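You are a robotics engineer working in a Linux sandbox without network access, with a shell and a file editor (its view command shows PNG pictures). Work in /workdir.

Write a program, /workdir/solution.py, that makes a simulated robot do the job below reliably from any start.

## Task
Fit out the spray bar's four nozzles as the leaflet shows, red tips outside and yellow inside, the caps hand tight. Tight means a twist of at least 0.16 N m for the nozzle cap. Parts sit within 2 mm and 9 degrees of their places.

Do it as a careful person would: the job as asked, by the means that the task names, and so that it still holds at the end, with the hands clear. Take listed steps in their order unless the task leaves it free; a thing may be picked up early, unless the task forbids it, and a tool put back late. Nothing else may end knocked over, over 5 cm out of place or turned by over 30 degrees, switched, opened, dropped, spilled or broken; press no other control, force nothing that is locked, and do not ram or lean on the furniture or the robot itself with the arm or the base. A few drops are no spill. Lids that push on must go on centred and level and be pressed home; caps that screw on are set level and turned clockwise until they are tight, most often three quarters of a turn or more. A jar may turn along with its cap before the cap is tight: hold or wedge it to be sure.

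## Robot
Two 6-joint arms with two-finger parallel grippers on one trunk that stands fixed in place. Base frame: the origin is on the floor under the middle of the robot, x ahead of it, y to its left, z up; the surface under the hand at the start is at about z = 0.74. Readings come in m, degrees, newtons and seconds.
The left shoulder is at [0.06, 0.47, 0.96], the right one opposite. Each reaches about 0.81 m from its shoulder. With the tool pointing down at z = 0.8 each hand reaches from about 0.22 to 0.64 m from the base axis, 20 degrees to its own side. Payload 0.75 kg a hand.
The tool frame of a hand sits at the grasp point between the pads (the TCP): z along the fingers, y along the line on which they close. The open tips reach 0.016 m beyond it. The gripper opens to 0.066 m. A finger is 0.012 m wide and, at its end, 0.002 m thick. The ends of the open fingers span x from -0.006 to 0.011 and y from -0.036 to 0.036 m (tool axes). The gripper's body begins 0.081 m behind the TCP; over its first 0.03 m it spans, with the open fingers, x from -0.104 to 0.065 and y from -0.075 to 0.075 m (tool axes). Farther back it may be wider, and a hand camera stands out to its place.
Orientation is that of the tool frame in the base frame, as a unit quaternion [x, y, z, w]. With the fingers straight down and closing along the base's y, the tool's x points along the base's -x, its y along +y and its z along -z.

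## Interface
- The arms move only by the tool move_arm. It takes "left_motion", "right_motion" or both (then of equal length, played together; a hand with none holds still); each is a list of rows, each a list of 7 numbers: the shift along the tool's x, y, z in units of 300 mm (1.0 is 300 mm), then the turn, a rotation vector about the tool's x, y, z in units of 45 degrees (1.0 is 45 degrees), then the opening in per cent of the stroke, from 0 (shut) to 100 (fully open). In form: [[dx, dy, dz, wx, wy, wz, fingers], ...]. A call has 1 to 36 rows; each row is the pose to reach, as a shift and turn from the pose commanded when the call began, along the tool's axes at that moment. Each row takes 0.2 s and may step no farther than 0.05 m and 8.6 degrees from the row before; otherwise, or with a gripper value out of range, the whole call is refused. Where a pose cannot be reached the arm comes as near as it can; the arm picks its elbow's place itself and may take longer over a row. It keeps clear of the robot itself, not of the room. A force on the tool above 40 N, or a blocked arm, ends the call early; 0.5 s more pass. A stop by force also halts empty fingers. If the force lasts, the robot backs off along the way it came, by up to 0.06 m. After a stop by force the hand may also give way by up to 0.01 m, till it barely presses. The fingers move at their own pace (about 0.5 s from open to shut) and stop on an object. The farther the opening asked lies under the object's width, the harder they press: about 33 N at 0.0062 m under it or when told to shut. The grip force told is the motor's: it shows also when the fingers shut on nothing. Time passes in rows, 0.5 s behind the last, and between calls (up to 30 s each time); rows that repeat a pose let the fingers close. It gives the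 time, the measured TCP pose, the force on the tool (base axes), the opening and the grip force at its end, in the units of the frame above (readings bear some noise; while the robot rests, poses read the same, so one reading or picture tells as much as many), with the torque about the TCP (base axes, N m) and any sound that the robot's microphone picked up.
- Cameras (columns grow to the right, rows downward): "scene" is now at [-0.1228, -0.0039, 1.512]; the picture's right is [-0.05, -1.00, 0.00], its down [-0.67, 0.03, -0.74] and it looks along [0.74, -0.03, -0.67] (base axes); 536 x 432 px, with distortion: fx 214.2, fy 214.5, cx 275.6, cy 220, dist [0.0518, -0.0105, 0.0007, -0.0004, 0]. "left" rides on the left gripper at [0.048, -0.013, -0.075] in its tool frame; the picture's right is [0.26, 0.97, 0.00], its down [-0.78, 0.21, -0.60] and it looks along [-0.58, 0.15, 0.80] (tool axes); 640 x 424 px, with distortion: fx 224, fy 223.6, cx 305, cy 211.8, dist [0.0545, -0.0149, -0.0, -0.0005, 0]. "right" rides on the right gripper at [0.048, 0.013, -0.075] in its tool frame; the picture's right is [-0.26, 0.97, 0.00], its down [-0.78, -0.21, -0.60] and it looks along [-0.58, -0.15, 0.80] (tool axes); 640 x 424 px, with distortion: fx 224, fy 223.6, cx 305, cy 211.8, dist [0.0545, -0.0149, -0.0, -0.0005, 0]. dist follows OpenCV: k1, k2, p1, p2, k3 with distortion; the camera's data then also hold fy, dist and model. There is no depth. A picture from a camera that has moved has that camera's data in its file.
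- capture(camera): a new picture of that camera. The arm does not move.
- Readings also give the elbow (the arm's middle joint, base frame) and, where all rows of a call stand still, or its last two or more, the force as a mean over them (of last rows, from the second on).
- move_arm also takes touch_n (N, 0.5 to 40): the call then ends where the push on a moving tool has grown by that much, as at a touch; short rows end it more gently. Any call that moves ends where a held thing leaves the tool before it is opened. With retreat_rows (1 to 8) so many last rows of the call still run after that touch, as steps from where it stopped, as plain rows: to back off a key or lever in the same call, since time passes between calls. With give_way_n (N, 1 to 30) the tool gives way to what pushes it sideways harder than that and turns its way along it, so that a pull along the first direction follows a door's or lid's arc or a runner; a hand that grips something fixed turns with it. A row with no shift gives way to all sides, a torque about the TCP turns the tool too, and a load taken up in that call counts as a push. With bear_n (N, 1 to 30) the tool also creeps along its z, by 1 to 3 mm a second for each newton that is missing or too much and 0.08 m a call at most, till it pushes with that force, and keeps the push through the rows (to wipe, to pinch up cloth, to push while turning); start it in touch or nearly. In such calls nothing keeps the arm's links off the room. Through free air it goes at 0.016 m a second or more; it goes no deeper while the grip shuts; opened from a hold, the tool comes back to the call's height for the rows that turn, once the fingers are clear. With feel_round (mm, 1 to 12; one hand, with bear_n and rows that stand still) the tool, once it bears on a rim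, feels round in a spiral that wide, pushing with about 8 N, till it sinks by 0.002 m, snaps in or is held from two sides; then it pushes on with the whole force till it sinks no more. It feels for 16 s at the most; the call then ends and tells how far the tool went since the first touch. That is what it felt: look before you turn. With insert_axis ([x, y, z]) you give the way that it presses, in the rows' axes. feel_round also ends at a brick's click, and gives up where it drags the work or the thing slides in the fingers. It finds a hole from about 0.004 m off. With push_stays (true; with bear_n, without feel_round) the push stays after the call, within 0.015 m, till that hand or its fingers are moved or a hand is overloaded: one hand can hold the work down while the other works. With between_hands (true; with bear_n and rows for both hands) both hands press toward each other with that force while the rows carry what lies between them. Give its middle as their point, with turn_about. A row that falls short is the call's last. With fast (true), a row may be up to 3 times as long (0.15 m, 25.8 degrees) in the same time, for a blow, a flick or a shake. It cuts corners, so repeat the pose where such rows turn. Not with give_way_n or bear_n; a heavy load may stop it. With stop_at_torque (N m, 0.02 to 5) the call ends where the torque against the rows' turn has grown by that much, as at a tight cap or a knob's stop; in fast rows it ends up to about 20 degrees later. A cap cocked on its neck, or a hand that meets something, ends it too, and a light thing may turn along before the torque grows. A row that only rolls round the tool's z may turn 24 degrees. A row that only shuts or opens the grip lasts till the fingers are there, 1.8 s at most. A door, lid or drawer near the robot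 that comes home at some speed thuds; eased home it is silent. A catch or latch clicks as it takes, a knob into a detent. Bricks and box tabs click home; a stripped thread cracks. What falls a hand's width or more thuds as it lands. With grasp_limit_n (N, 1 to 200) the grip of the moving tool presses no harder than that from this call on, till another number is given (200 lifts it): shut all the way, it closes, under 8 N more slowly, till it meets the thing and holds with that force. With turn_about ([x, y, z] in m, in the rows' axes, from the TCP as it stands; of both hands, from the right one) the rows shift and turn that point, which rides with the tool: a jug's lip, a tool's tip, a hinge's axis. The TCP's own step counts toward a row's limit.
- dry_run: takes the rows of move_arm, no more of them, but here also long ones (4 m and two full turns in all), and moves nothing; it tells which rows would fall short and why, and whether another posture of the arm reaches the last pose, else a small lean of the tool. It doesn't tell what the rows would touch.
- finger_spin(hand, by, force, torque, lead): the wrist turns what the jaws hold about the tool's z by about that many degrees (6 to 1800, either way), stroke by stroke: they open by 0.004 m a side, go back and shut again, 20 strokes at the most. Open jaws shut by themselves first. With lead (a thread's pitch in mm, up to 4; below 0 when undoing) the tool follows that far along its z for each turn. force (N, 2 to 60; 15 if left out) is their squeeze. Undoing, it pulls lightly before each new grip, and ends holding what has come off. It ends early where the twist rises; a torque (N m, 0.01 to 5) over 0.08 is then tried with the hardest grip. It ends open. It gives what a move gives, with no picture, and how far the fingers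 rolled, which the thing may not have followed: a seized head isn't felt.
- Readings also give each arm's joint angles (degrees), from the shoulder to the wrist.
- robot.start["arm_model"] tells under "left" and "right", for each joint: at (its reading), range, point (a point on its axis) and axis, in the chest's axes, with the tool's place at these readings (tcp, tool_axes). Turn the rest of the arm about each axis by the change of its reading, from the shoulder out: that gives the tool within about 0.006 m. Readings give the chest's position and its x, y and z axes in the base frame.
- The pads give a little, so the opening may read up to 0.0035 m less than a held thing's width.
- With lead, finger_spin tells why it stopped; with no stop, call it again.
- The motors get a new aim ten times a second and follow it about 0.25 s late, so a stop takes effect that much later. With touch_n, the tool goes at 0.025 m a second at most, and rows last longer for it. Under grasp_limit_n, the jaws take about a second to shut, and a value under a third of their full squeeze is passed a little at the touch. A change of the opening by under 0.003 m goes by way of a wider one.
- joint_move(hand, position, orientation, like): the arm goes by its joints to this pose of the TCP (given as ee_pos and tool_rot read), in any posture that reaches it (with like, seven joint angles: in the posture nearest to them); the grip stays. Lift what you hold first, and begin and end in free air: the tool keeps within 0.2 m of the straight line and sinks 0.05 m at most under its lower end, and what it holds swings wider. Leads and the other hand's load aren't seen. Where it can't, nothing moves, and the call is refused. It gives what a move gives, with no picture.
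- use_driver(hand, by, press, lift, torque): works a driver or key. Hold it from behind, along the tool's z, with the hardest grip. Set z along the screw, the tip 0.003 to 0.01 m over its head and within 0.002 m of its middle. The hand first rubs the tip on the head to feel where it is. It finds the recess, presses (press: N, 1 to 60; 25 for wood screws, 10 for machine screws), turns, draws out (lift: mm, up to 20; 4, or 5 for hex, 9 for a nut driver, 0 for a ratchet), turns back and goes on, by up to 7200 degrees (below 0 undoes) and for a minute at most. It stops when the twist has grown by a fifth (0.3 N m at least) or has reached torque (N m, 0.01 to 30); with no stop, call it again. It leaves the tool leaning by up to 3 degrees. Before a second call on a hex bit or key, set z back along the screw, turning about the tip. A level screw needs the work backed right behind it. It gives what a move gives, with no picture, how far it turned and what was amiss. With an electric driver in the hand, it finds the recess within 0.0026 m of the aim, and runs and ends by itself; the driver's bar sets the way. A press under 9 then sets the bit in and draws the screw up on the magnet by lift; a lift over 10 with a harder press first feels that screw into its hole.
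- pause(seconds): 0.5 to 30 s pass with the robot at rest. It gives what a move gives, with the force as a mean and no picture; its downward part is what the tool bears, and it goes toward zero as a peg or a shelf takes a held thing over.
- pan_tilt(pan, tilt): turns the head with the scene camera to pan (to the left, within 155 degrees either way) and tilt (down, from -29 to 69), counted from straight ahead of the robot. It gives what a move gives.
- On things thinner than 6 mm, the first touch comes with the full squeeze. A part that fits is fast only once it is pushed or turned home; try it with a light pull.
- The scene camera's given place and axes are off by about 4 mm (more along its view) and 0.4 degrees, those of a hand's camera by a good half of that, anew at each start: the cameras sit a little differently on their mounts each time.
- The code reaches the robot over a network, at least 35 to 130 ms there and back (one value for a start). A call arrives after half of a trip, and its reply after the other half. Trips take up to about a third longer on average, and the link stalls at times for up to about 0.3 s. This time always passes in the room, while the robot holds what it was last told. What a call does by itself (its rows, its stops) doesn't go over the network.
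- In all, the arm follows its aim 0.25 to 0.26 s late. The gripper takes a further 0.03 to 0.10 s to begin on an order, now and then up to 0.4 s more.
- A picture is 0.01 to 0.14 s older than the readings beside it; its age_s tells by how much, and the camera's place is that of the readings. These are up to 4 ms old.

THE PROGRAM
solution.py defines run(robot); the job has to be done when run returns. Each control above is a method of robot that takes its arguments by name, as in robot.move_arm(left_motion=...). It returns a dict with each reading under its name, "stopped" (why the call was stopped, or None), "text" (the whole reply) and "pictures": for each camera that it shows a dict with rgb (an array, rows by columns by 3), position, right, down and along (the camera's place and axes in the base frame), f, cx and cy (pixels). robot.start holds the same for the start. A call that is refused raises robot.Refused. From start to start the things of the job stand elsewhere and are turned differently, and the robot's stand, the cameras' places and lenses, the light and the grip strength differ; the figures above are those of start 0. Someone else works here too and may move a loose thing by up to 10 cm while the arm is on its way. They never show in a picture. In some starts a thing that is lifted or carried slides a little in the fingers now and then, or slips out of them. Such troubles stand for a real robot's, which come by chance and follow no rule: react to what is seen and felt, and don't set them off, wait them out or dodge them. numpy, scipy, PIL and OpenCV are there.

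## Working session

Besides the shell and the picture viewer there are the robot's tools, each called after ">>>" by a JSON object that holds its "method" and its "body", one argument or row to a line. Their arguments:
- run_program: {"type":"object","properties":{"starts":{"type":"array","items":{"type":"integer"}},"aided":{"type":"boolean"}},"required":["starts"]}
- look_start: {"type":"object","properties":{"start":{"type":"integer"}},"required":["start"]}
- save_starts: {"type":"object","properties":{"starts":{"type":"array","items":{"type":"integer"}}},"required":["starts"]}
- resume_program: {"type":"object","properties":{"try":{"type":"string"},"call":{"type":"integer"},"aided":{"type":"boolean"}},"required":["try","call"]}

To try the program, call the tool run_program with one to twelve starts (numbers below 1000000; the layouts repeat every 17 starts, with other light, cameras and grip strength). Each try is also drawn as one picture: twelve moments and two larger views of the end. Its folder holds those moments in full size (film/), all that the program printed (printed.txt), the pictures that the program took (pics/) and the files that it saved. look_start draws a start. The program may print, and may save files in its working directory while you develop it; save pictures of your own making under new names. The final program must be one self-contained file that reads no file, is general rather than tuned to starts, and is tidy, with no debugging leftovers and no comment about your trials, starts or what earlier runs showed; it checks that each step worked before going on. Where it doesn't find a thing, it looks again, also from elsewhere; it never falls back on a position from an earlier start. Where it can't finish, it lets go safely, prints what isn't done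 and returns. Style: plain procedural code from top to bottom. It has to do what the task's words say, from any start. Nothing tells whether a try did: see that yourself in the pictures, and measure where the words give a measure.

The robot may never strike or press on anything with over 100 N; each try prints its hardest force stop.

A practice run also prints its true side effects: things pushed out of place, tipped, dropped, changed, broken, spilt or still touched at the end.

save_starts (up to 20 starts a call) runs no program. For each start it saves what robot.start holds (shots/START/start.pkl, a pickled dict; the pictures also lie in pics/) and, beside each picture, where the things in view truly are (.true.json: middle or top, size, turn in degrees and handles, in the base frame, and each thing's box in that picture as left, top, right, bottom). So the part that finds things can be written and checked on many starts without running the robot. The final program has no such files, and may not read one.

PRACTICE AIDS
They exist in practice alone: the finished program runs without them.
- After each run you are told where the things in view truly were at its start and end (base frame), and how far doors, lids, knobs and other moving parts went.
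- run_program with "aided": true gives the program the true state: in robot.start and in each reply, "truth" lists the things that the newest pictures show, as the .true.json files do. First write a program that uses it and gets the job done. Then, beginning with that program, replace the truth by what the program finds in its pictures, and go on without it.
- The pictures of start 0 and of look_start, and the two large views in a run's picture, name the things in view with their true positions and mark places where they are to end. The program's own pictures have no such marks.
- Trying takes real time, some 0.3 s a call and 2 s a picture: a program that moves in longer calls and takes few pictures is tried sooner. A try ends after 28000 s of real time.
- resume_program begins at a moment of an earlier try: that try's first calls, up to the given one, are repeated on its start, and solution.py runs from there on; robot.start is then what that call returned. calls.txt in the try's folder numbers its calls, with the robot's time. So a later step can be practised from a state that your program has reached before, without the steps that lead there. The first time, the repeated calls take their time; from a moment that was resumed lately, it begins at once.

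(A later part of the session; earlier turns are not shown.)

>>> {"method": "run_program", "body": {
  "starts": [18,19,20,21,22,23,27,32]
}}

```text
start 18: the program ran to its end; ended at 115 s after 63 calls; force stops 0; side effects: none; picture: runs/021_start18/film.png
truly, at the start (base frame, m): nozzle strainer middle [0.434, -0.001, 0.766], turned 14.0 degrees; swirl core middle [0.366, -0.222, 0.758], turned -47.0 degrees; red spray tip middle [0.34, -0.02, 0.761], turned -149.0 degrees; nozzle strainer middle [0.31, 0.162, 0.766], turned 49.0 degrees; swirl core middle [0.414, 0.238, 0.758], turned -151.0 degrees; yellow spray tip middle [0.324, -0.344, 0.761], turned -37.0 degrees; nozzle strainer middle [0.365, 0.049, 0.766], turned -90.0 degrees; swirl core middle [0.445, -0.152, 0.758], turned 135.0 degrees; yellow spray tip middle [0.483, 0.076, 0.761], turned 2.0 degrees; nozzle strainer middle [0.479, 0.015, 0.766], turned -99.0 degrees; swirl core middle [0.314, 0.021, 0.758], turned 7.0 degrees; red spray tip middle [0.398, -0.276, 0.761], turned -86.0 degrees; nozzle cap middle [0.386, -0.059, 0.763], turned 132.0 degrees; nozzle cap middle [0.377, -0.131, 0.763], turned 100.0 degrees; nozzle cap middle [0.507, -0.382, 0.749], turned 143.0 degrees; nozzle cap middle [0.294, -0.14, 0.757], turned 40.0 degrees
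truly, at the end (base frame, m): nozzle strainer middle [0.434, -0.001, 0.766], turned 14.0 degrees; swirl core middle [0.366, -0.222, 0.758], turned -47.0 degrees; red spray tip middle [0.34, -0.02, 0.761], turned -149.0 degrees; nozzle strainer middle [0.31, 0.162, 0.766], turned 49.0 degrees; swirl core middle [0.414, 0.238, 0.758], turned -151.0 degrees; yellow spray tip middle [0.324, -0.344, 0.761], turned -37.0 degrees; nozzle strainer middle [0.365, 0.049, 0.766], turned -90.0 degrees; swirl core middle [0.445, -0.152, 0.758], turned 135.0 degrees; yellow spray tip middle [0.483, 0.076, 0.761], turned 2.0 degrees; nozzle strainer middle [0.479, 0.015, 0.766], turned -99.0 degrees; swirl core middle [0.314, 0.021, 0.758], turned 7.0 degrees; red spray tip middle [0.398, -0.276, 0.761], turned -86.0 degrees; nozzle cap middle [0.386, -0.059, 0.763], turned 132.0 degrees; nozzle cap middle [0.377, -0.131, 0.763], turned 100.0 degrees; nozzle cap middle [0.507, -0.382, 0.749], turned 143.0 degrees; nozzle cap middle [0.294, -0.14, 0.757], turned 40.0 degrees
board 0.12 [452. -40. 754.] 0.0
fingers left [-3.83  2.88  4.28] 0.94
fingers right [-1.44 -2.26 -4.09] 0.58
65.16 2.43 26
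calibration [ 0.23 -0.14 -0.18  0.67  0.74  0.64  2.23 -2.48 -2.2   0.07 -0.56  0.58 -1.37  1.69 -1.67  1.8   4.6  -0.05 -1.42 -3.68 -0.44] 0.69
[0.56 0.44 0.29 0.07 0.06 0.06]
69.36 5.22

start 19: the program ran to its end; ended at 120 s after 62 calls; force stops 0; side effects: none; picture: runs/021_start19/film.png
truly, at the start (base frame, m): nozzle strainer middle [0.386, 0.069, 0.766], turned -115.0 degrees; swirl core middle [0.445, 0.143, 0.758], turned -147.0 degrees; red spray tip middle [0.485, 0.185, 0.761], turned -174.0 degrees; nozzle strainer middle [0.334, 0.21, 0.752], turned -7.0 degrees; swirl core middle [0.525, 0.249, 0.758], turned 103.0 degrees; yellow spray tip middle [0.485, -0.135, 0.761], turned 21.0 degrees; nozzle strainer middle [0.395, 0.338, 0.752], turned 166.0 degrees; swirl core middle [0.371, 0.176, 0.758], turned -99.0 degrees; yellow spray tip middle [0.395, 0.021, 0.761], turned 105.0 degrees; nozzle strainer middle [0.472, 0.286, 0.766], turned 47.0 degrees; swirl core middle [0.489, 0.016, 0.758], turned -143.0 degrees; red spray tip middle [0.333, -0.308, 0.747], turned 45.0 degrees; nozzle cap middle [0.546, -0.333, 0.749], turned -96.0 degrees; nozzle cap middle [0.534, -0.108, 0.763], turned 104.0 degrees; nozzle cap middle [0.49, -0.358, 0.749], turned 54.0 degrees; nozzle cap middle [0.545, -0.244, 0.763], turned 168.0 degrees
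truly, at the end (base frame, m): nozzle strainer middle [0.386, 0.069, 0.766], turned -115.0 degrees; swirl core middle [0.445, 0.143, 0.758], turned -147.0 degrees; red spray tip middle [0.485, 0.185, 0.761], turned -174.0 degrees; nozzle strainer middle [0.334, 0.21, 0.752], turned -7.0 degrees; yellow spray tip middle [0.485, -0.135, 0.761], turned 21.0 degrees; nozzle strainer middle [0.395, 0.338, 0.752], turned 166.0 degrees; swirl core middle [0.371, 0.176, 0.758], turned -99.0 degrees; yellow spray tip middle [0.395, 0.021, 0.761], turned 105.0 degrees; nozzle strainer middle [0.472, 0.286, 0.766], turned 47.0 degrees; swirl core middle [0.489, 0.016, 0.758], turned -143.0 degrees; red spray tip middle [0.333, -0.308, 0.747], turned 45.0 degrees; nozzle cap middle [0.546, -0.333, 0.749], turned -96.0 degrees; nozzle cap middle [0.534, -0.108, 0.763], turned 104.0 degrees; nozzle cap middle [0.49, -0.358, 0.749], turned 54.0 degrees; nozzle cap middle [0.545, -0.244, 0.763], turned 168.0 degrees; spark plug packet middle [0.48, -0.475, 0.75], turned -6.0 degrees
truly, parts that move: service kit box left front ear turns from 90 (shut) to 0 (open) degrees: -0 at the start, -0 to -0 on the way, -0 at the end; service kit box left side turns from 90 (shut) to 0 (open) degrees: 0 at the start, 0 to 0 on the way, 0 at the end; service kit box inner wall turns from 90 (shut) to 0 (open) degrees: -0 at the start, -0 to -0 on the way, -0 at the end
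board 0.11 [504.   4. 754.] 0.0
fingers left [-0.8  -0.53 -1.65] 0.9
fingers right [1.93 0.02 0.41] 0.86
67.25 2.68 26
calibration [-0.81 -0.   -0.1   0.81  0.78 -1.92  0.08  0.51  2.76  0.3  -0.11  0.01  0.43 -1.41  3.45 -2.51  0.34  0.63  3.16  9.6   0.49] 0.7
[0.71 0.5  0.39 0.09 0.08 0.09]
69.42 4.73

start 20: the program ran to its end; ended at 114 s after 62 calls; force stops 0; side effects: none; picture: runs/021_start20/film.png
truly, at the start (base frame, m): nozzle strainer middle [0.453, 0.103, 0.766], turned -117.0 degrees; swirl core middle [0.423, 0.233, 0.758], turned -99.0 degrees; swirl core middle [0.542, 0.082, 0.758], turned 36.0 degrees; yellow spray tip middle [0.528, -0.171, 0.761], turned 46.0 degrees; nozzle strainer middle [0.389, -0.021, 0.766], turned 21.0 degrees; swirl core middle [0.436, 0.047, 0.758], turned -103.0 degrees; yellow spray tip middle [0.475, 0.026, 0.761], turned -167.0 degrees; nozzle strainer middle [0.439, 0.298, 0.766], turned 146.0 degrees; swirl core middle [0.529, 0.281, 0.758], turned 97.0 degrees; red spray tip middle [0.346, -0.223, 0.748], turned 107.0 degrees; nozzle cap middle [0.405, -0.36, 0.749], turned -107.0 degrees; nozzle cap middle [0.465, -0.326, 0.749], turned -9.0 degrees; nozzle cap middle [0.51, -0.117, 0.763], turned 22.0 degrees; nozzle cap middle [0.549, -0.359, 0.749], turned 138.0 degrees; blue spray tip middle [0.49, -0.234, 0.761], turned -90.0 degrees; spray bar board middle [0.505, 0.01, 0.752], turned -90.0 degrees
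truly, at the end (base frame, m): nozzle strainer middle [0.453, 0.103, 0.766], turned -117.0 degrees; swirl core middle [0.423, 0.233, 0.758], turned -99.0 degrees; swirl core middle [0.542, 0.082, 0.758], turned 36.0 degrees; nozzle strainer middle [0.389, -0.021, 0.766], turned 21.0 degrees; swirl core middle [0.436, 0.047, 0.758], turned -103.0 degrees; yellow spray tip middle [0.475, 0.026, 0.761], turned -167.0 degrees; nozzle strainer middle [0.439, 0.298, 0.766], turned 146.0 degrees; red spray tip middle [0.346, -0.223, 0.748], turned 107.0 degrees; nozzle cap middle [0.405, -0.36, 0.749], turned -107.0 degrees; nozzle cap middle [0.465, -0.326, 0.749], turned -9.0 degrees; nozzle cap middle [0.51, -0.117, 0.763], turned 22.0 degrees; nozzle cap middle [0.549, -0.359, 0.749], turned 138.0 degrees; spark plug packet middle [0.48, -0.475, 0.75], turned -6.0 degrees; service kit box left front ear middle [0.426, -0.58, 0.741], turned to -0.0 degrees (shut 90.0, open 0.0); service kit box left side middle [0.513, -0.58, 0.741], turned to 0.0 degrees (shut 90.0, open 0.0); service kit box inner wall middle [0.375, -0.7, 0.741], turned to -0.0 degrees (shut 90.0, open 0.0)
truly, parts that move: service kit box left front ear turns from 90 (shut) to 0 (open) degrees: -0 at the start, -0 to -0 on the way, -0 at the end; service kit box left side turns from 90 (shut) to 0 (open) degrees: 0 at the start, 0 to 0 on the way, 0 at the end; service kit box inner wall turns from 90 (shut) to 0 (open) degrees: -0 at the start, -0 to -0 on the way, -0 at the end
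board 0.11 [500.   8. 754.] 0.0
fingers left [-1.15 -3.28  3.03] 0.92
fingers right [-0.66 -0.95  3.48] 0.91
64.75 2.58 26
calibration [-0.41 -0.12  0.15  0.61  1.12  2.2   0.42  3.26 -2.07 -0.51 -0.31  0.46  1.42  0.13 -2.    0.09 -0.79 -2.02  2.57  2.97  0.2 ] 0.67
[0.61 0.42 0.45 0.1  0.08 0.09]
68.38 5.23

start 21: the program ran to its end; ended at 115 s after 63 calls; force stops 0; side effects: none; picture: runs/021_start21/film.png
truly, at the start (base frame, m): nozzle strainer middle [0.306, -0.089, 0.766], turned -142.0 degrees; swirl core middle [0.345, 0.064, 0.758], turned 93.0 degrees; swirl core middle [0.442, 0.349, 0.758], turned -67.0 degrees; yellow spray tip middle [0.421, -0.031, 0.761], turned -51.0 degrees; nozzle strainer middle [0.481, -0.067, 0.766], turned -111.0 degrees; swirl core middle [0.346, 0.406, 0.744], turned -118.0 degrees; yellow spray tip middle [0.323, 0.109, 0.761], turned -95.0 degrees; nozzle strainer middle [0.272, 0.227, 0.746], turned 84.0 degrees; swirl core middle [0.322, 0.322, 0.758], turned -109.0 degrees; red spray tip middle [0.483, -0.291, 0.748], turned 23.0 degrees; nozzle cap middle [0.35, -0.279, 0.756], turned 157.0 degrees; nozzle cap middle [0.417, 0.118, 0.763], turned -95.0 degrees; nozzle cap middle [0.343, 0.004, 0.763], turned -3.0 degrees; nozzle cap middle [0.392, -0.175, 0.763], turned -56.0 degrees; spray bar board middle [0.455, 0.06, 0.752], turned -90.0 degrees; blue spray tip middle [0.44, 0.0, 0.761], turned -90.0 degrees
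truly, at the end (base frame, m): nozzle strainer middle [0.306, -0.089, 0.766], turned -142.0 degrees; swirl core middle [0.345, 0.064, 0.758], turned 93.0 degrees; red spray tip middle [0.431, -0.32, 0.748], turned -47.0 degrees; nozzle strainer middle [0.481, -0.067, 0.766], turned -111.0 degrees; swirl core middle [0.346, 0.406, 0.744], turned -118.0 degrees; yellow spray tip middle [0.323, 0.109, 0.761], turned -95.0 degrees; nozzle strainer middle [0.272, 0.227, 0.746], turned 84.0 degrees; swirl core middle [0.322, 0.322, 0.758], turned -109.0 degrees; nozzle cap middle [0.35, -0.279, 0.756], turned 157.0 degrees; nozzle cap middle [0.417, 0.118, 0.763], turned -95.0 degrees; nozzle cap middle [0.343, 0.004, 0.763], turned -3.0 degrees; nozzle cap middle [0.392, -0.175, 0.763], turned -56.0 degrees; service kit box left front ear middle [0.376, -0.53, 0.741], turned to -0.0 degrees (shut 90.0, open 0.0); spark plug packet middle [0.43, -0.425, 0.75], turned -6.0 degrees; service kit box left side middle [0.463, -0.53, 0.741], turned to 0.0 degrees (shut 90.0, open 0.0); service kit box inner wall middle [0.325, -0.65, 0.741], turned to -0.0 degrees (shut 90.0, open 0.0)
truly, parts that move: service kit box left front ear turns from 90 (shut) to 0 (open) degrees: -0 at the start, -0 to -0 on the way, -0 at the end; service kit box left side turns from 90 (shut) to 0 (open) degrees: 0 at the start, 0 to 0 on the way, 0 at the end; service kit box left back ear turns from 90 (shut) to 0 (open) degrees: 0 at the start, 0 to 0 on the way, 0 at the end; service kit box front wall turns from 90 (shut) to 0 (open) degrees: -0 at the start, -0 to -0 on the way, -0 at the end; service kit box left lid wing turns from 90 (shut) to 0 (open) degrees: 0 at the start, 0 to 0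 on the way, 0 at the end; service kit box inner wall turns from 90 (shut) to 0 (open) degrees: -0 at the start, -0 to -0 on the way, -0 at the end
board 0.11 [460.  72. 754.] 0.0
fingers left [-3.32 -0.77 -1.83] 0.92
fingers right [-0.85 -0.77  2.27] 0.9
66.95 2.49 26
calibration [ -0.99  -0.11   0.15   1.89   0.51   0.87   2.39   0.86   1.59  -1.07  -0.17   0.1    3.42  -0.02  -2.57  -0.34   0.01  -3.1   -4.67 -10.26   0.35] 0.67
[0.47 0.37 0.27 0.07 0.08 0.12]
69.53 4.65

start 22: the program ran to its end; ended at 113 s after 62 calls; force stops 0; side effects: none; picture: runs/021_start22/film.png
truly, at the start (base frame, m): nozzle strainer middle [0.579, 0.273, 0.766], turned -114.0 degrees; swirl core middle [0.544, -0.199, 0.758], turned 69.0 degrees; red spray tip middle [0.464, 0.031, 0.761], turned -101.0 degrees; nozzle strainer middle [0.538, 0.021, 0.766], turned -23.0 degrees; swirl core middle [0.478, -0.181, 0.758], turned 17.0 degrees; nozzle strainer middle [0.521, 0.318, 0.766], turned -139.0 degrees; swirl core middle [0.371, 0.178, 0.758], turned -43.0 degrees; yellow spray tip middle [0.415, -0.308, 0.761], turned 70.0 degrees; nozzle strainer middle [0.335, 0.121, 0.752], turned -95.0 degrees; swirl core middle [0.347, 0.09, 0.747], turned 30.0 degrees; red spray tip middle [0.41, 0.02, 0.761], turned 7.0 degrees; nozzle cap middle [0.398, 0.082, 0.763], turned 120.0 degrees; nozzle cap middle [0.51, 0.179, 0.763], turned 157.0 degrees; nozzle cap middle [0.332, -0.253, 0.755], turned -83.0 degrees; nozzle cap middle [0.468, -0.344, 0.749], turned 36.0 degrees; blue spray tip middle [0.49, -0.05, 0.761], turned -90.0 degrees
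truly, at the end (base frame, m): red spray tip middle [0.464, 0.031, 0.761], turned -101.0 degrees; swirl core middle [0.478, -0.181, 0.758], turned 17.0 degrees; swirl core middle [0.371, 0.178, 0.758], turned -43.0 degrees; yellow spray tip middle [0.415, -0.308, 0.761], turned 70.0 degrees; nozzle strainer middle [0.335, 0.121, 0.752], turned -95.0 degrees; swirl core middle [0.347, 0.09, 0.747], turned 30.0 degrees; red spray tip middle [0.41, 0.02, 0.761], turned 7.0 degrees; nozzle cap middle [0.398, 0.082, 0.763], turned 120.0 degrees; nozzle cap middle [0.51, 0.179, 0.763], turned 157.0 degrees; nozzle cap middle [0.332, -0.253, 0.755], turned -83.0 degrees; nozzle cap middle [0.468, -0.344, 0.749], turned 36.0 degrees; spark plug packet middle [0.48, -0.475, 0.75], turned -6.0 degrees; service kit box left front ear middle [0.426, -0.58, 0.741], turned to -0.0 degrees (shut 90.0, open 0.0); service kit box left side middle [0.514, -0.58, 0.741], turned to 0.0 degrees (shut 90.0, open 0.0); service kit box inner wall middle [0.375, -0.7, 0.741], turned to -0.0 degrees (shut 90.0, open 0.0); service kit box wall top middle [0.401, -0.7, 0.741], turned to -0.0 degrees (shut 90.0, open 0.0)
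truly, parts that move: service kit box left front ear turns from 90 (shut) to 0 (open) degrees: -0 at the start, -0 to -0 on the way, -0 at the end; service kit box left side turns from 90 (shut) to 0 (open) degrees: 0 at the start, 0 to 0 on the way, 0 at the end; service kit box left back ear turns from 90 (shut) to 0 (open) degrees: 0 at the start, 0 to 0 on the way, 0 at the end; service kit box front wall turns from 90 (shut) to 0 (open) degrees: -0 at the start, -0 to -0 on the way, -0 at the end; service kit box inner wall turns from 90 (shut) to 0 (open) degrees: -0 at the start, -0 to -0 on the way, -0 at the end; service kit box wall top turns from 90 (shut) to 0 (open) degrees: -0 at the start, -0 to -0 on the way, -0 at the end
board 0.1 [504.  16. 754.] 0.0
fingers left [-1.58 -0.42  1.16] 0.85
fingers right [-3.98 -1.29  3.19] 0.87
65.61 2.49 26
calibration [-1.21 -0.38  0.16  2.69  1.11 -5.95 -0.21  1.09  0.06  1.34 -0.03 -0.09 -2.74 -0.88  2.14  2.21  1.08 -1.71  1.63 -4.49  0.42] 0.64
[0.57 0.42 0.42 0.09 0.08 0.09]
68.19 5.06

start 23: the program ran to its end; ended at 114 s after 63 calls; force stops 0; side effects: none; picture: runs/021_start23/film.png
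truly, at the start (base frame, m): nozzle strainer middle [0.357, 0.259, 0.766], turned 73.0 degrees; swirl core middle [0.297, -0.244, 0.747], turned 167.0 degrees; red spray tip middle [0.451, -0.428, 0.748], turned 94.0 degrees; nozzle strainer middle [0.46, 0.25, 0.766], turned 118.0 degrees; swirl core middle [0.408, 0.061, 0.758], turned 100.0 degrees; yellow spray tip middle [0.487, -0.23, 0.761], turned 85.0 degrees; nozzle strainer middle [0.327, -0.116, 0.766], turned -88.0 degrees; swirl core middle [0.307, 0.186, 0.758], turned 178.0 degrees; yellow spray tip middle [0.408, -0.206, 0.761], turned -112.0 degrees; nozzle strainer middle [0.404, 0.22, 0.766], turned 111.0 degrees; swirl core middle [0.345, 0.048, 0.758], turned -97.0 degrees; red spray tip middle [0.29, -0.16, 0.748], turned 18.0 degrees; nozzle cap middle [0.288, -0.012, 0.755], turned -86.0 degrees; nozzle cap middle [0.379, -0.141, 0.763], turned -109.0 degrees; nozzle cap middle [0.35, -0.265, 0.763], turned -38.0 degrees; nozzle cap middle [0.42, -0.022, 0.763], turned 42.0 degrees
truly, at the end (base frame, m): nozzle strainer middle [0.357, 0.259, 0.766], turned 73.0 degrees; red spray tip middle [0.451, -0.428, 0.748], turned 94.0 degrees; swirl core middle [0.408, 0.061, 0.758], turned 100.0 degrees; swirl core middle [0.307, 0.186, 0.758], turned 178.0 degrees; yellow spray tip middle [0.408, -0.206, 0.761], turned -112.0 degrees; nozzle strainer middle [0.404, 0.22, 0.766], turned 111.0 degrees; swirl core middle [0.345, 0.048, 0.758], turned -97.0 degrees; nozzle cap middle [0.288, -0.012, 0.755], turned -86.0 degrees; nozzle cap middle [0.379, -0.141, 0.763], turned -109.0 degrees; nozzle cap middle [0.35, -0.265, 0.763], turned -38.0 degrees; nozzle cap middle [0.42, -0.022,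 0.763], turned 42.0 degrees; spark plug packet middle [0.43, -0.525, 0.75], turned -6.0 degrees; service kit box left front ear middle [0.376, -0.63, 0.741], turned to -0.0 degrees (shut 90.0, open 0.0); service kit box left side middle [0.463, -0.63, 0.741], turned to 0.0 degrees (shut 90.0, open 0.0); blue spray tip middle [0.44, -0.284, 0.761], turned -90.0 degrees; fuel filter packet middle [0.55, -0.525, 0.75], turned -85.0 degrees
truly, parts that move: service kit box left front ear turns from 90 (shut) to 0 (open) degrees: -0 at the start, -0 to -0 on the way, -0 at the end; service kit box left side turns from 90 (shut) to 0 (open) degrees: 0 at the start, 0 to 0 on the way, 0 at the end
board 0.11 [456. -40. 754.] 0.0
fingers left [0.33 0.9  1.35] 0.9
fingers right [ 3.2  -1.76  1.14] 0.92
63.49 2.45 26
calibration [ 0.   -0.13 -0.3   0.21  0.42  4.05 -2.05 -1.43  0.6   0.27  0.08 -0.53 -0.39  0.55  0.69 -5.34  1.42  0.01 -0.01 -0.12 -0.  ] 0.68
[0.5  0.52 0.3  0.07 0.07 0.06]
66.22 5.17

start 27: the program ran to its end; ended at 113 s after 63 calls; force stops 0; side effects: none; picture: runs/021_start27/film.png
truly, at the start (base frame, m): nozzle strainer middle [0.467, 0.398, 0.746], turned 130.0 degrees; swirl core middle [0.412, 0.187, 0.758], turned 51.0 degrees; red spray tip middle [0.37, 0.095, 0.761], turned -121.0 degrees; nozzle strainer middle [0.34, 0.241, 0.766], turned -163.0 degrees; swirl core middle [0.478, -0.017, 0.758], turned 126.0 degrees; yellow spray tip middle [0.382, 0.015, 0.761], turned -47.0 degrees; nozzle strainer middle [0.316, 0.001, 0.766], turned -42.0 degrees; swirl core middle [0.507, 0.254, 0.758], turned 38.0 degrees; yellow spray tip middle [0.37, -0.175, 0.761], turned -46.0 degrees; nozzle strainer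 middle [0.277, 0.156, 0.746], turned -49.0 degrees; swirl core middle [0.489, 0.149, 0.758], turned 161.0 degrees; red spray tip middle [0.468, -0.287, 0.748], turned -163.0 degrees; nozzle cap middle [0.318, -0.279, 0.749], turned -54.0 degrees; nozzle cap middle [0.405, -0.096, 0.763], turned -70.0 degrees; nozzle cap middle [0.294, 0.095, 0.757], turned -25.0 degrees; nozzle cap middle [0.308, -0.129, 0.763], turned -34.0 degrees
truly, at the end (base frame, m): swirl core middle [0.412, 0.187, 0.758], turned 51.0 degrees; red spray tip middle [0.37, 0.095, 0.761], turned -121.0 degrees; nozzle strainer middle [0.34, 0.241, 0.766], turned -163.0 degrees; yellow spray tip middle [0.382, 0.015, 0.761], turned -47.0 degrees; nozzle strainer middle [0.316, 0.001, 0.766], turned -42.0 degrees; yellow spray tip middle [0.37, -0.175, 0.761], turned -46.0 degrees; swirl core middle [0.489, 0.149, 0.758], turned 161.0 degrees; nozzle cap middle [0.318, -0.279, 0.749], turned -54.0 degrees; nozzle cap middle [0.405, -0.096, 0.763], turned -70.0 degrees; nozzle cap middle [0.294, 0.095, 0.757], turned -25.0 degrees; nozzle cap middle [0.308, -0.129, 0.763], turned -34.0 degrees; service kit box left front ear middle [0.376, -0.53, 0.741], turned to -0.0 degrees (shut 90.0, open 0.0); spark plug packet middle [0.43, -0.425, 0.75], turned -6.0 degrees; service kit box left side middle [0.463, -0.53, 0.741], turned to 0.0 degrees (shut 90.0, open 0.0); service kit box inner wall middle [0.325, -0.65, 0.741], turned to -0.0 degrees (shut 90.0, open 0.0); service kit box wall top middle [0.351, -0.65, 0.741], turned to -0.0 degrees (shut 90.0, open 0.0)
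truly, parts that move: service kit box left front ear turns from 90 (shut) to 0 (open) degrees: -0 at the start, -0 to -0 on the way, -0 at the end; service kit box left side turns from 90 (shut) to 0 (open) degrees: 0 at the start, 0 to 0 on the way, 0 at the end; service kit box inner wall turns from 90 (shut) to 0 (open) degrees: -0 at the start, -0 to -0 on the way, -0 at the end; service kit box left back ear turns from 90 (shut) to 0 (open) degrees: 0 at the start, 0 to 0 on the way, 0 at the end; service kit box wall top turns from 90 (shut) to 0 (open) degrees: -0 at the start, -0 to -0 on the way, -0 at the end
board 0.11 [456.  60. 754.] 0.0
fingers left [-5.35  0.86  1.42] 0.92
fingers right [ 5.53  1.43 -2.7 ] 0.93
63.87 2.48 26
calibration [ 1.08 -0.12  0.09 -0.69 -2.08  0.23  4.78 -0.72 -1.34 -1.08  0.15  0.12  0.8   2.13  1.55 -4.57 -1.52 -0.33  0.05 -6.   -0.85] 0.68
[0.56 0.52 0.3  0.09 0.07 0.1 ]
68.01 5.31

start 32: the program ran to its end; ended at 118 s after 63 calls; force stops 0; side effects: none; picture: runs/021_start32/film.png
truly, at the start (base frame, m): nozzle strainer middle [0.409, 0.276, 0.766], turned 98.0 degrees; swirl core middle [0.482, -0.086, 0.758], turned 171.0 degrees; red spray tip middle [0.423, 0.144, 0.761], turned -37.0 degrees; nozzle strainer middle [0.481, 0.298, 0.752], turned 120.0 degrees; swirl core middle [0.3, 0.034, 0.747], turned -87.0 degrees; yellow spray tip middle [0.286, -0.167, 0.748], turned 60.0 degrees; nozzle strainer middle [0.332, 0.254, 0.766], turned 92.0 degrees; swirl core middle [0.402, -0.135, 0.758], turned 51.0 degrees; yellow spray tip middle [0.325, 0.083, 0.761], turned 83.0 degrees; nozzle strainer middle [0.45, 0.238, 0.766], turned 39.0 degrees; swirl core middle [0.378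, 0.067, 0.758], turned -45.0 degrees; red spray tip middle [0.309, -0.113, 0.761], turned 9.0 degrees; nozzle cap middle [0.466, -0.039, 0.763], turned 177.0 degrees; nozzle cap middle [0.359, -0.221, 0.763], turned -23.0 degrees; nozzle cap middle [0.293, -0.24, 0.756], turned -110.0 degrees; nozzle cap middle [0.483, -0.409, 0.749], turned 89.0 degrees
truly, at the end (base frame, m): nozzle strainer middle [0.409, 0.276, 0.766], turned 98.0 degrees; swirl core middle [0.482, -0.086, 0.758], turned 171.0 degrees; red spray tip middle [0.423, 0.144, 0.761], turned -37.0 degrees; nozzle strainer middle [0.481, 0.298, 0.752], turned 120.0 degrees; swirl core middle [0.3, 0.034, 0.747], turned -87.0 degrees; nozzle strainer middle [0.332, 0.254, 0.766], turned 92.0 degrees; swirl core middle [0.402, -0.135, 0.758], turned 51.0 degrees; yellow spray tip middle [0.325, 0.083, 0.761], turned 83.0 degrees; swirl core middle [0.378, 0.067, 0.758], turned -45.0 degrees; red spray tip middle [0.309, -0.113, 0.761], turned 9.0 degrees; nozzle cap middle [0.466, -0.039, 0.763], turned 177.0 degrees; nozzle cap middle [0.359, -0.221, 0.763], turned -23.0 degrees; nozzle cap middle [0.293, -0.24, 0.756], turned -110.0 degrees; nozzle cap middle [0.483, -0.409, 0.749], turned 89.0 degrees; spark plug packet middle [0.43, -0.525, 0.75], turned -6.0 degrees; service kit box left front ear middle [0.376, -0.63, 0.741], turned to -0.0 degrees (shut 90.0, open 0.0)
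truly, parts that move: service kit box left front ear turns from 90 (shut) to 0 (open) degrees: -0 at the start, -0 to -0 on the way, -0 at the end; service kit box left side turns from 90 (shut) to 0 (open) degrees: 0 at the start, 0 to 0 on the way, 0 at the end
board 0.11 [456. -40. 754.] 0.0
fingers left [ 3.17 -0.1  -1.2 ] 0.92
fingers right [ 1.2  -3.17  1.43] 0.88
66.58 2.55 26
calibration [-2.15  0.23 -0.13  4.32  1.4  -0.66 -2.61  0.96 -2.15 -1.34 -0.17 -0.09  4.56 -0.27 -0.98 -1.96  2.6  -1.13 -0.1   3.6   0.32] 0.67
[0.47 0.72 0.3  0.08 0.07 0.14]
68.91 4.74
```

```bash
cd /workdir; ls; ls src x runs; wc -l src/* x/*
```

```text
build.sh
dev.py
geo1.py
geo2.py
geo3.py
geo_fit.pkl
geo_views.pkl
kin.py
list.py
mont.py
old
pics
recal.py
runs
shots
solution.py
src
start0
t1.py
v
x
runs:
002_start1
003_start0
005_start0
005_start3
005_start4
006_start0
007_start0
008_start0
009_start0
010_start0
011_start0
012_start0
013_start0
014_start0
015_start0
016_start0
017_start0
018_start0
019_start0
020_start0
021_start18
021_start19
021_start20
021_start21
021_start22
021_start23
021_start27
021_start32

src:
05_dev.py
10_base.py
20_shapes.py
25_models.py
30_edges.py
40_motion.py
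50_looking.py

x:
common.py
e10.py
e11.py
e12.py
e5.py
e6.py
e7.py
e8.py
e9.py
survey.py
   16 src/05_dev.py
  179 src/10_base.py
   99 src/20_shapes.py
   57 src/25_models.py
  128 src/30_edges.py
  112 src/40_motion.py
  140 src/50_looking.py
   67 x/common.py
   12 x/e10.py
   12 x/e11.py
   13 x/e12.py
   14 x/e5.py
   20 x/e6.py
   11 x/e7.py
   15 x/e8.py
   15 x/e9.py
   20 x/survey.py
  930 total
```

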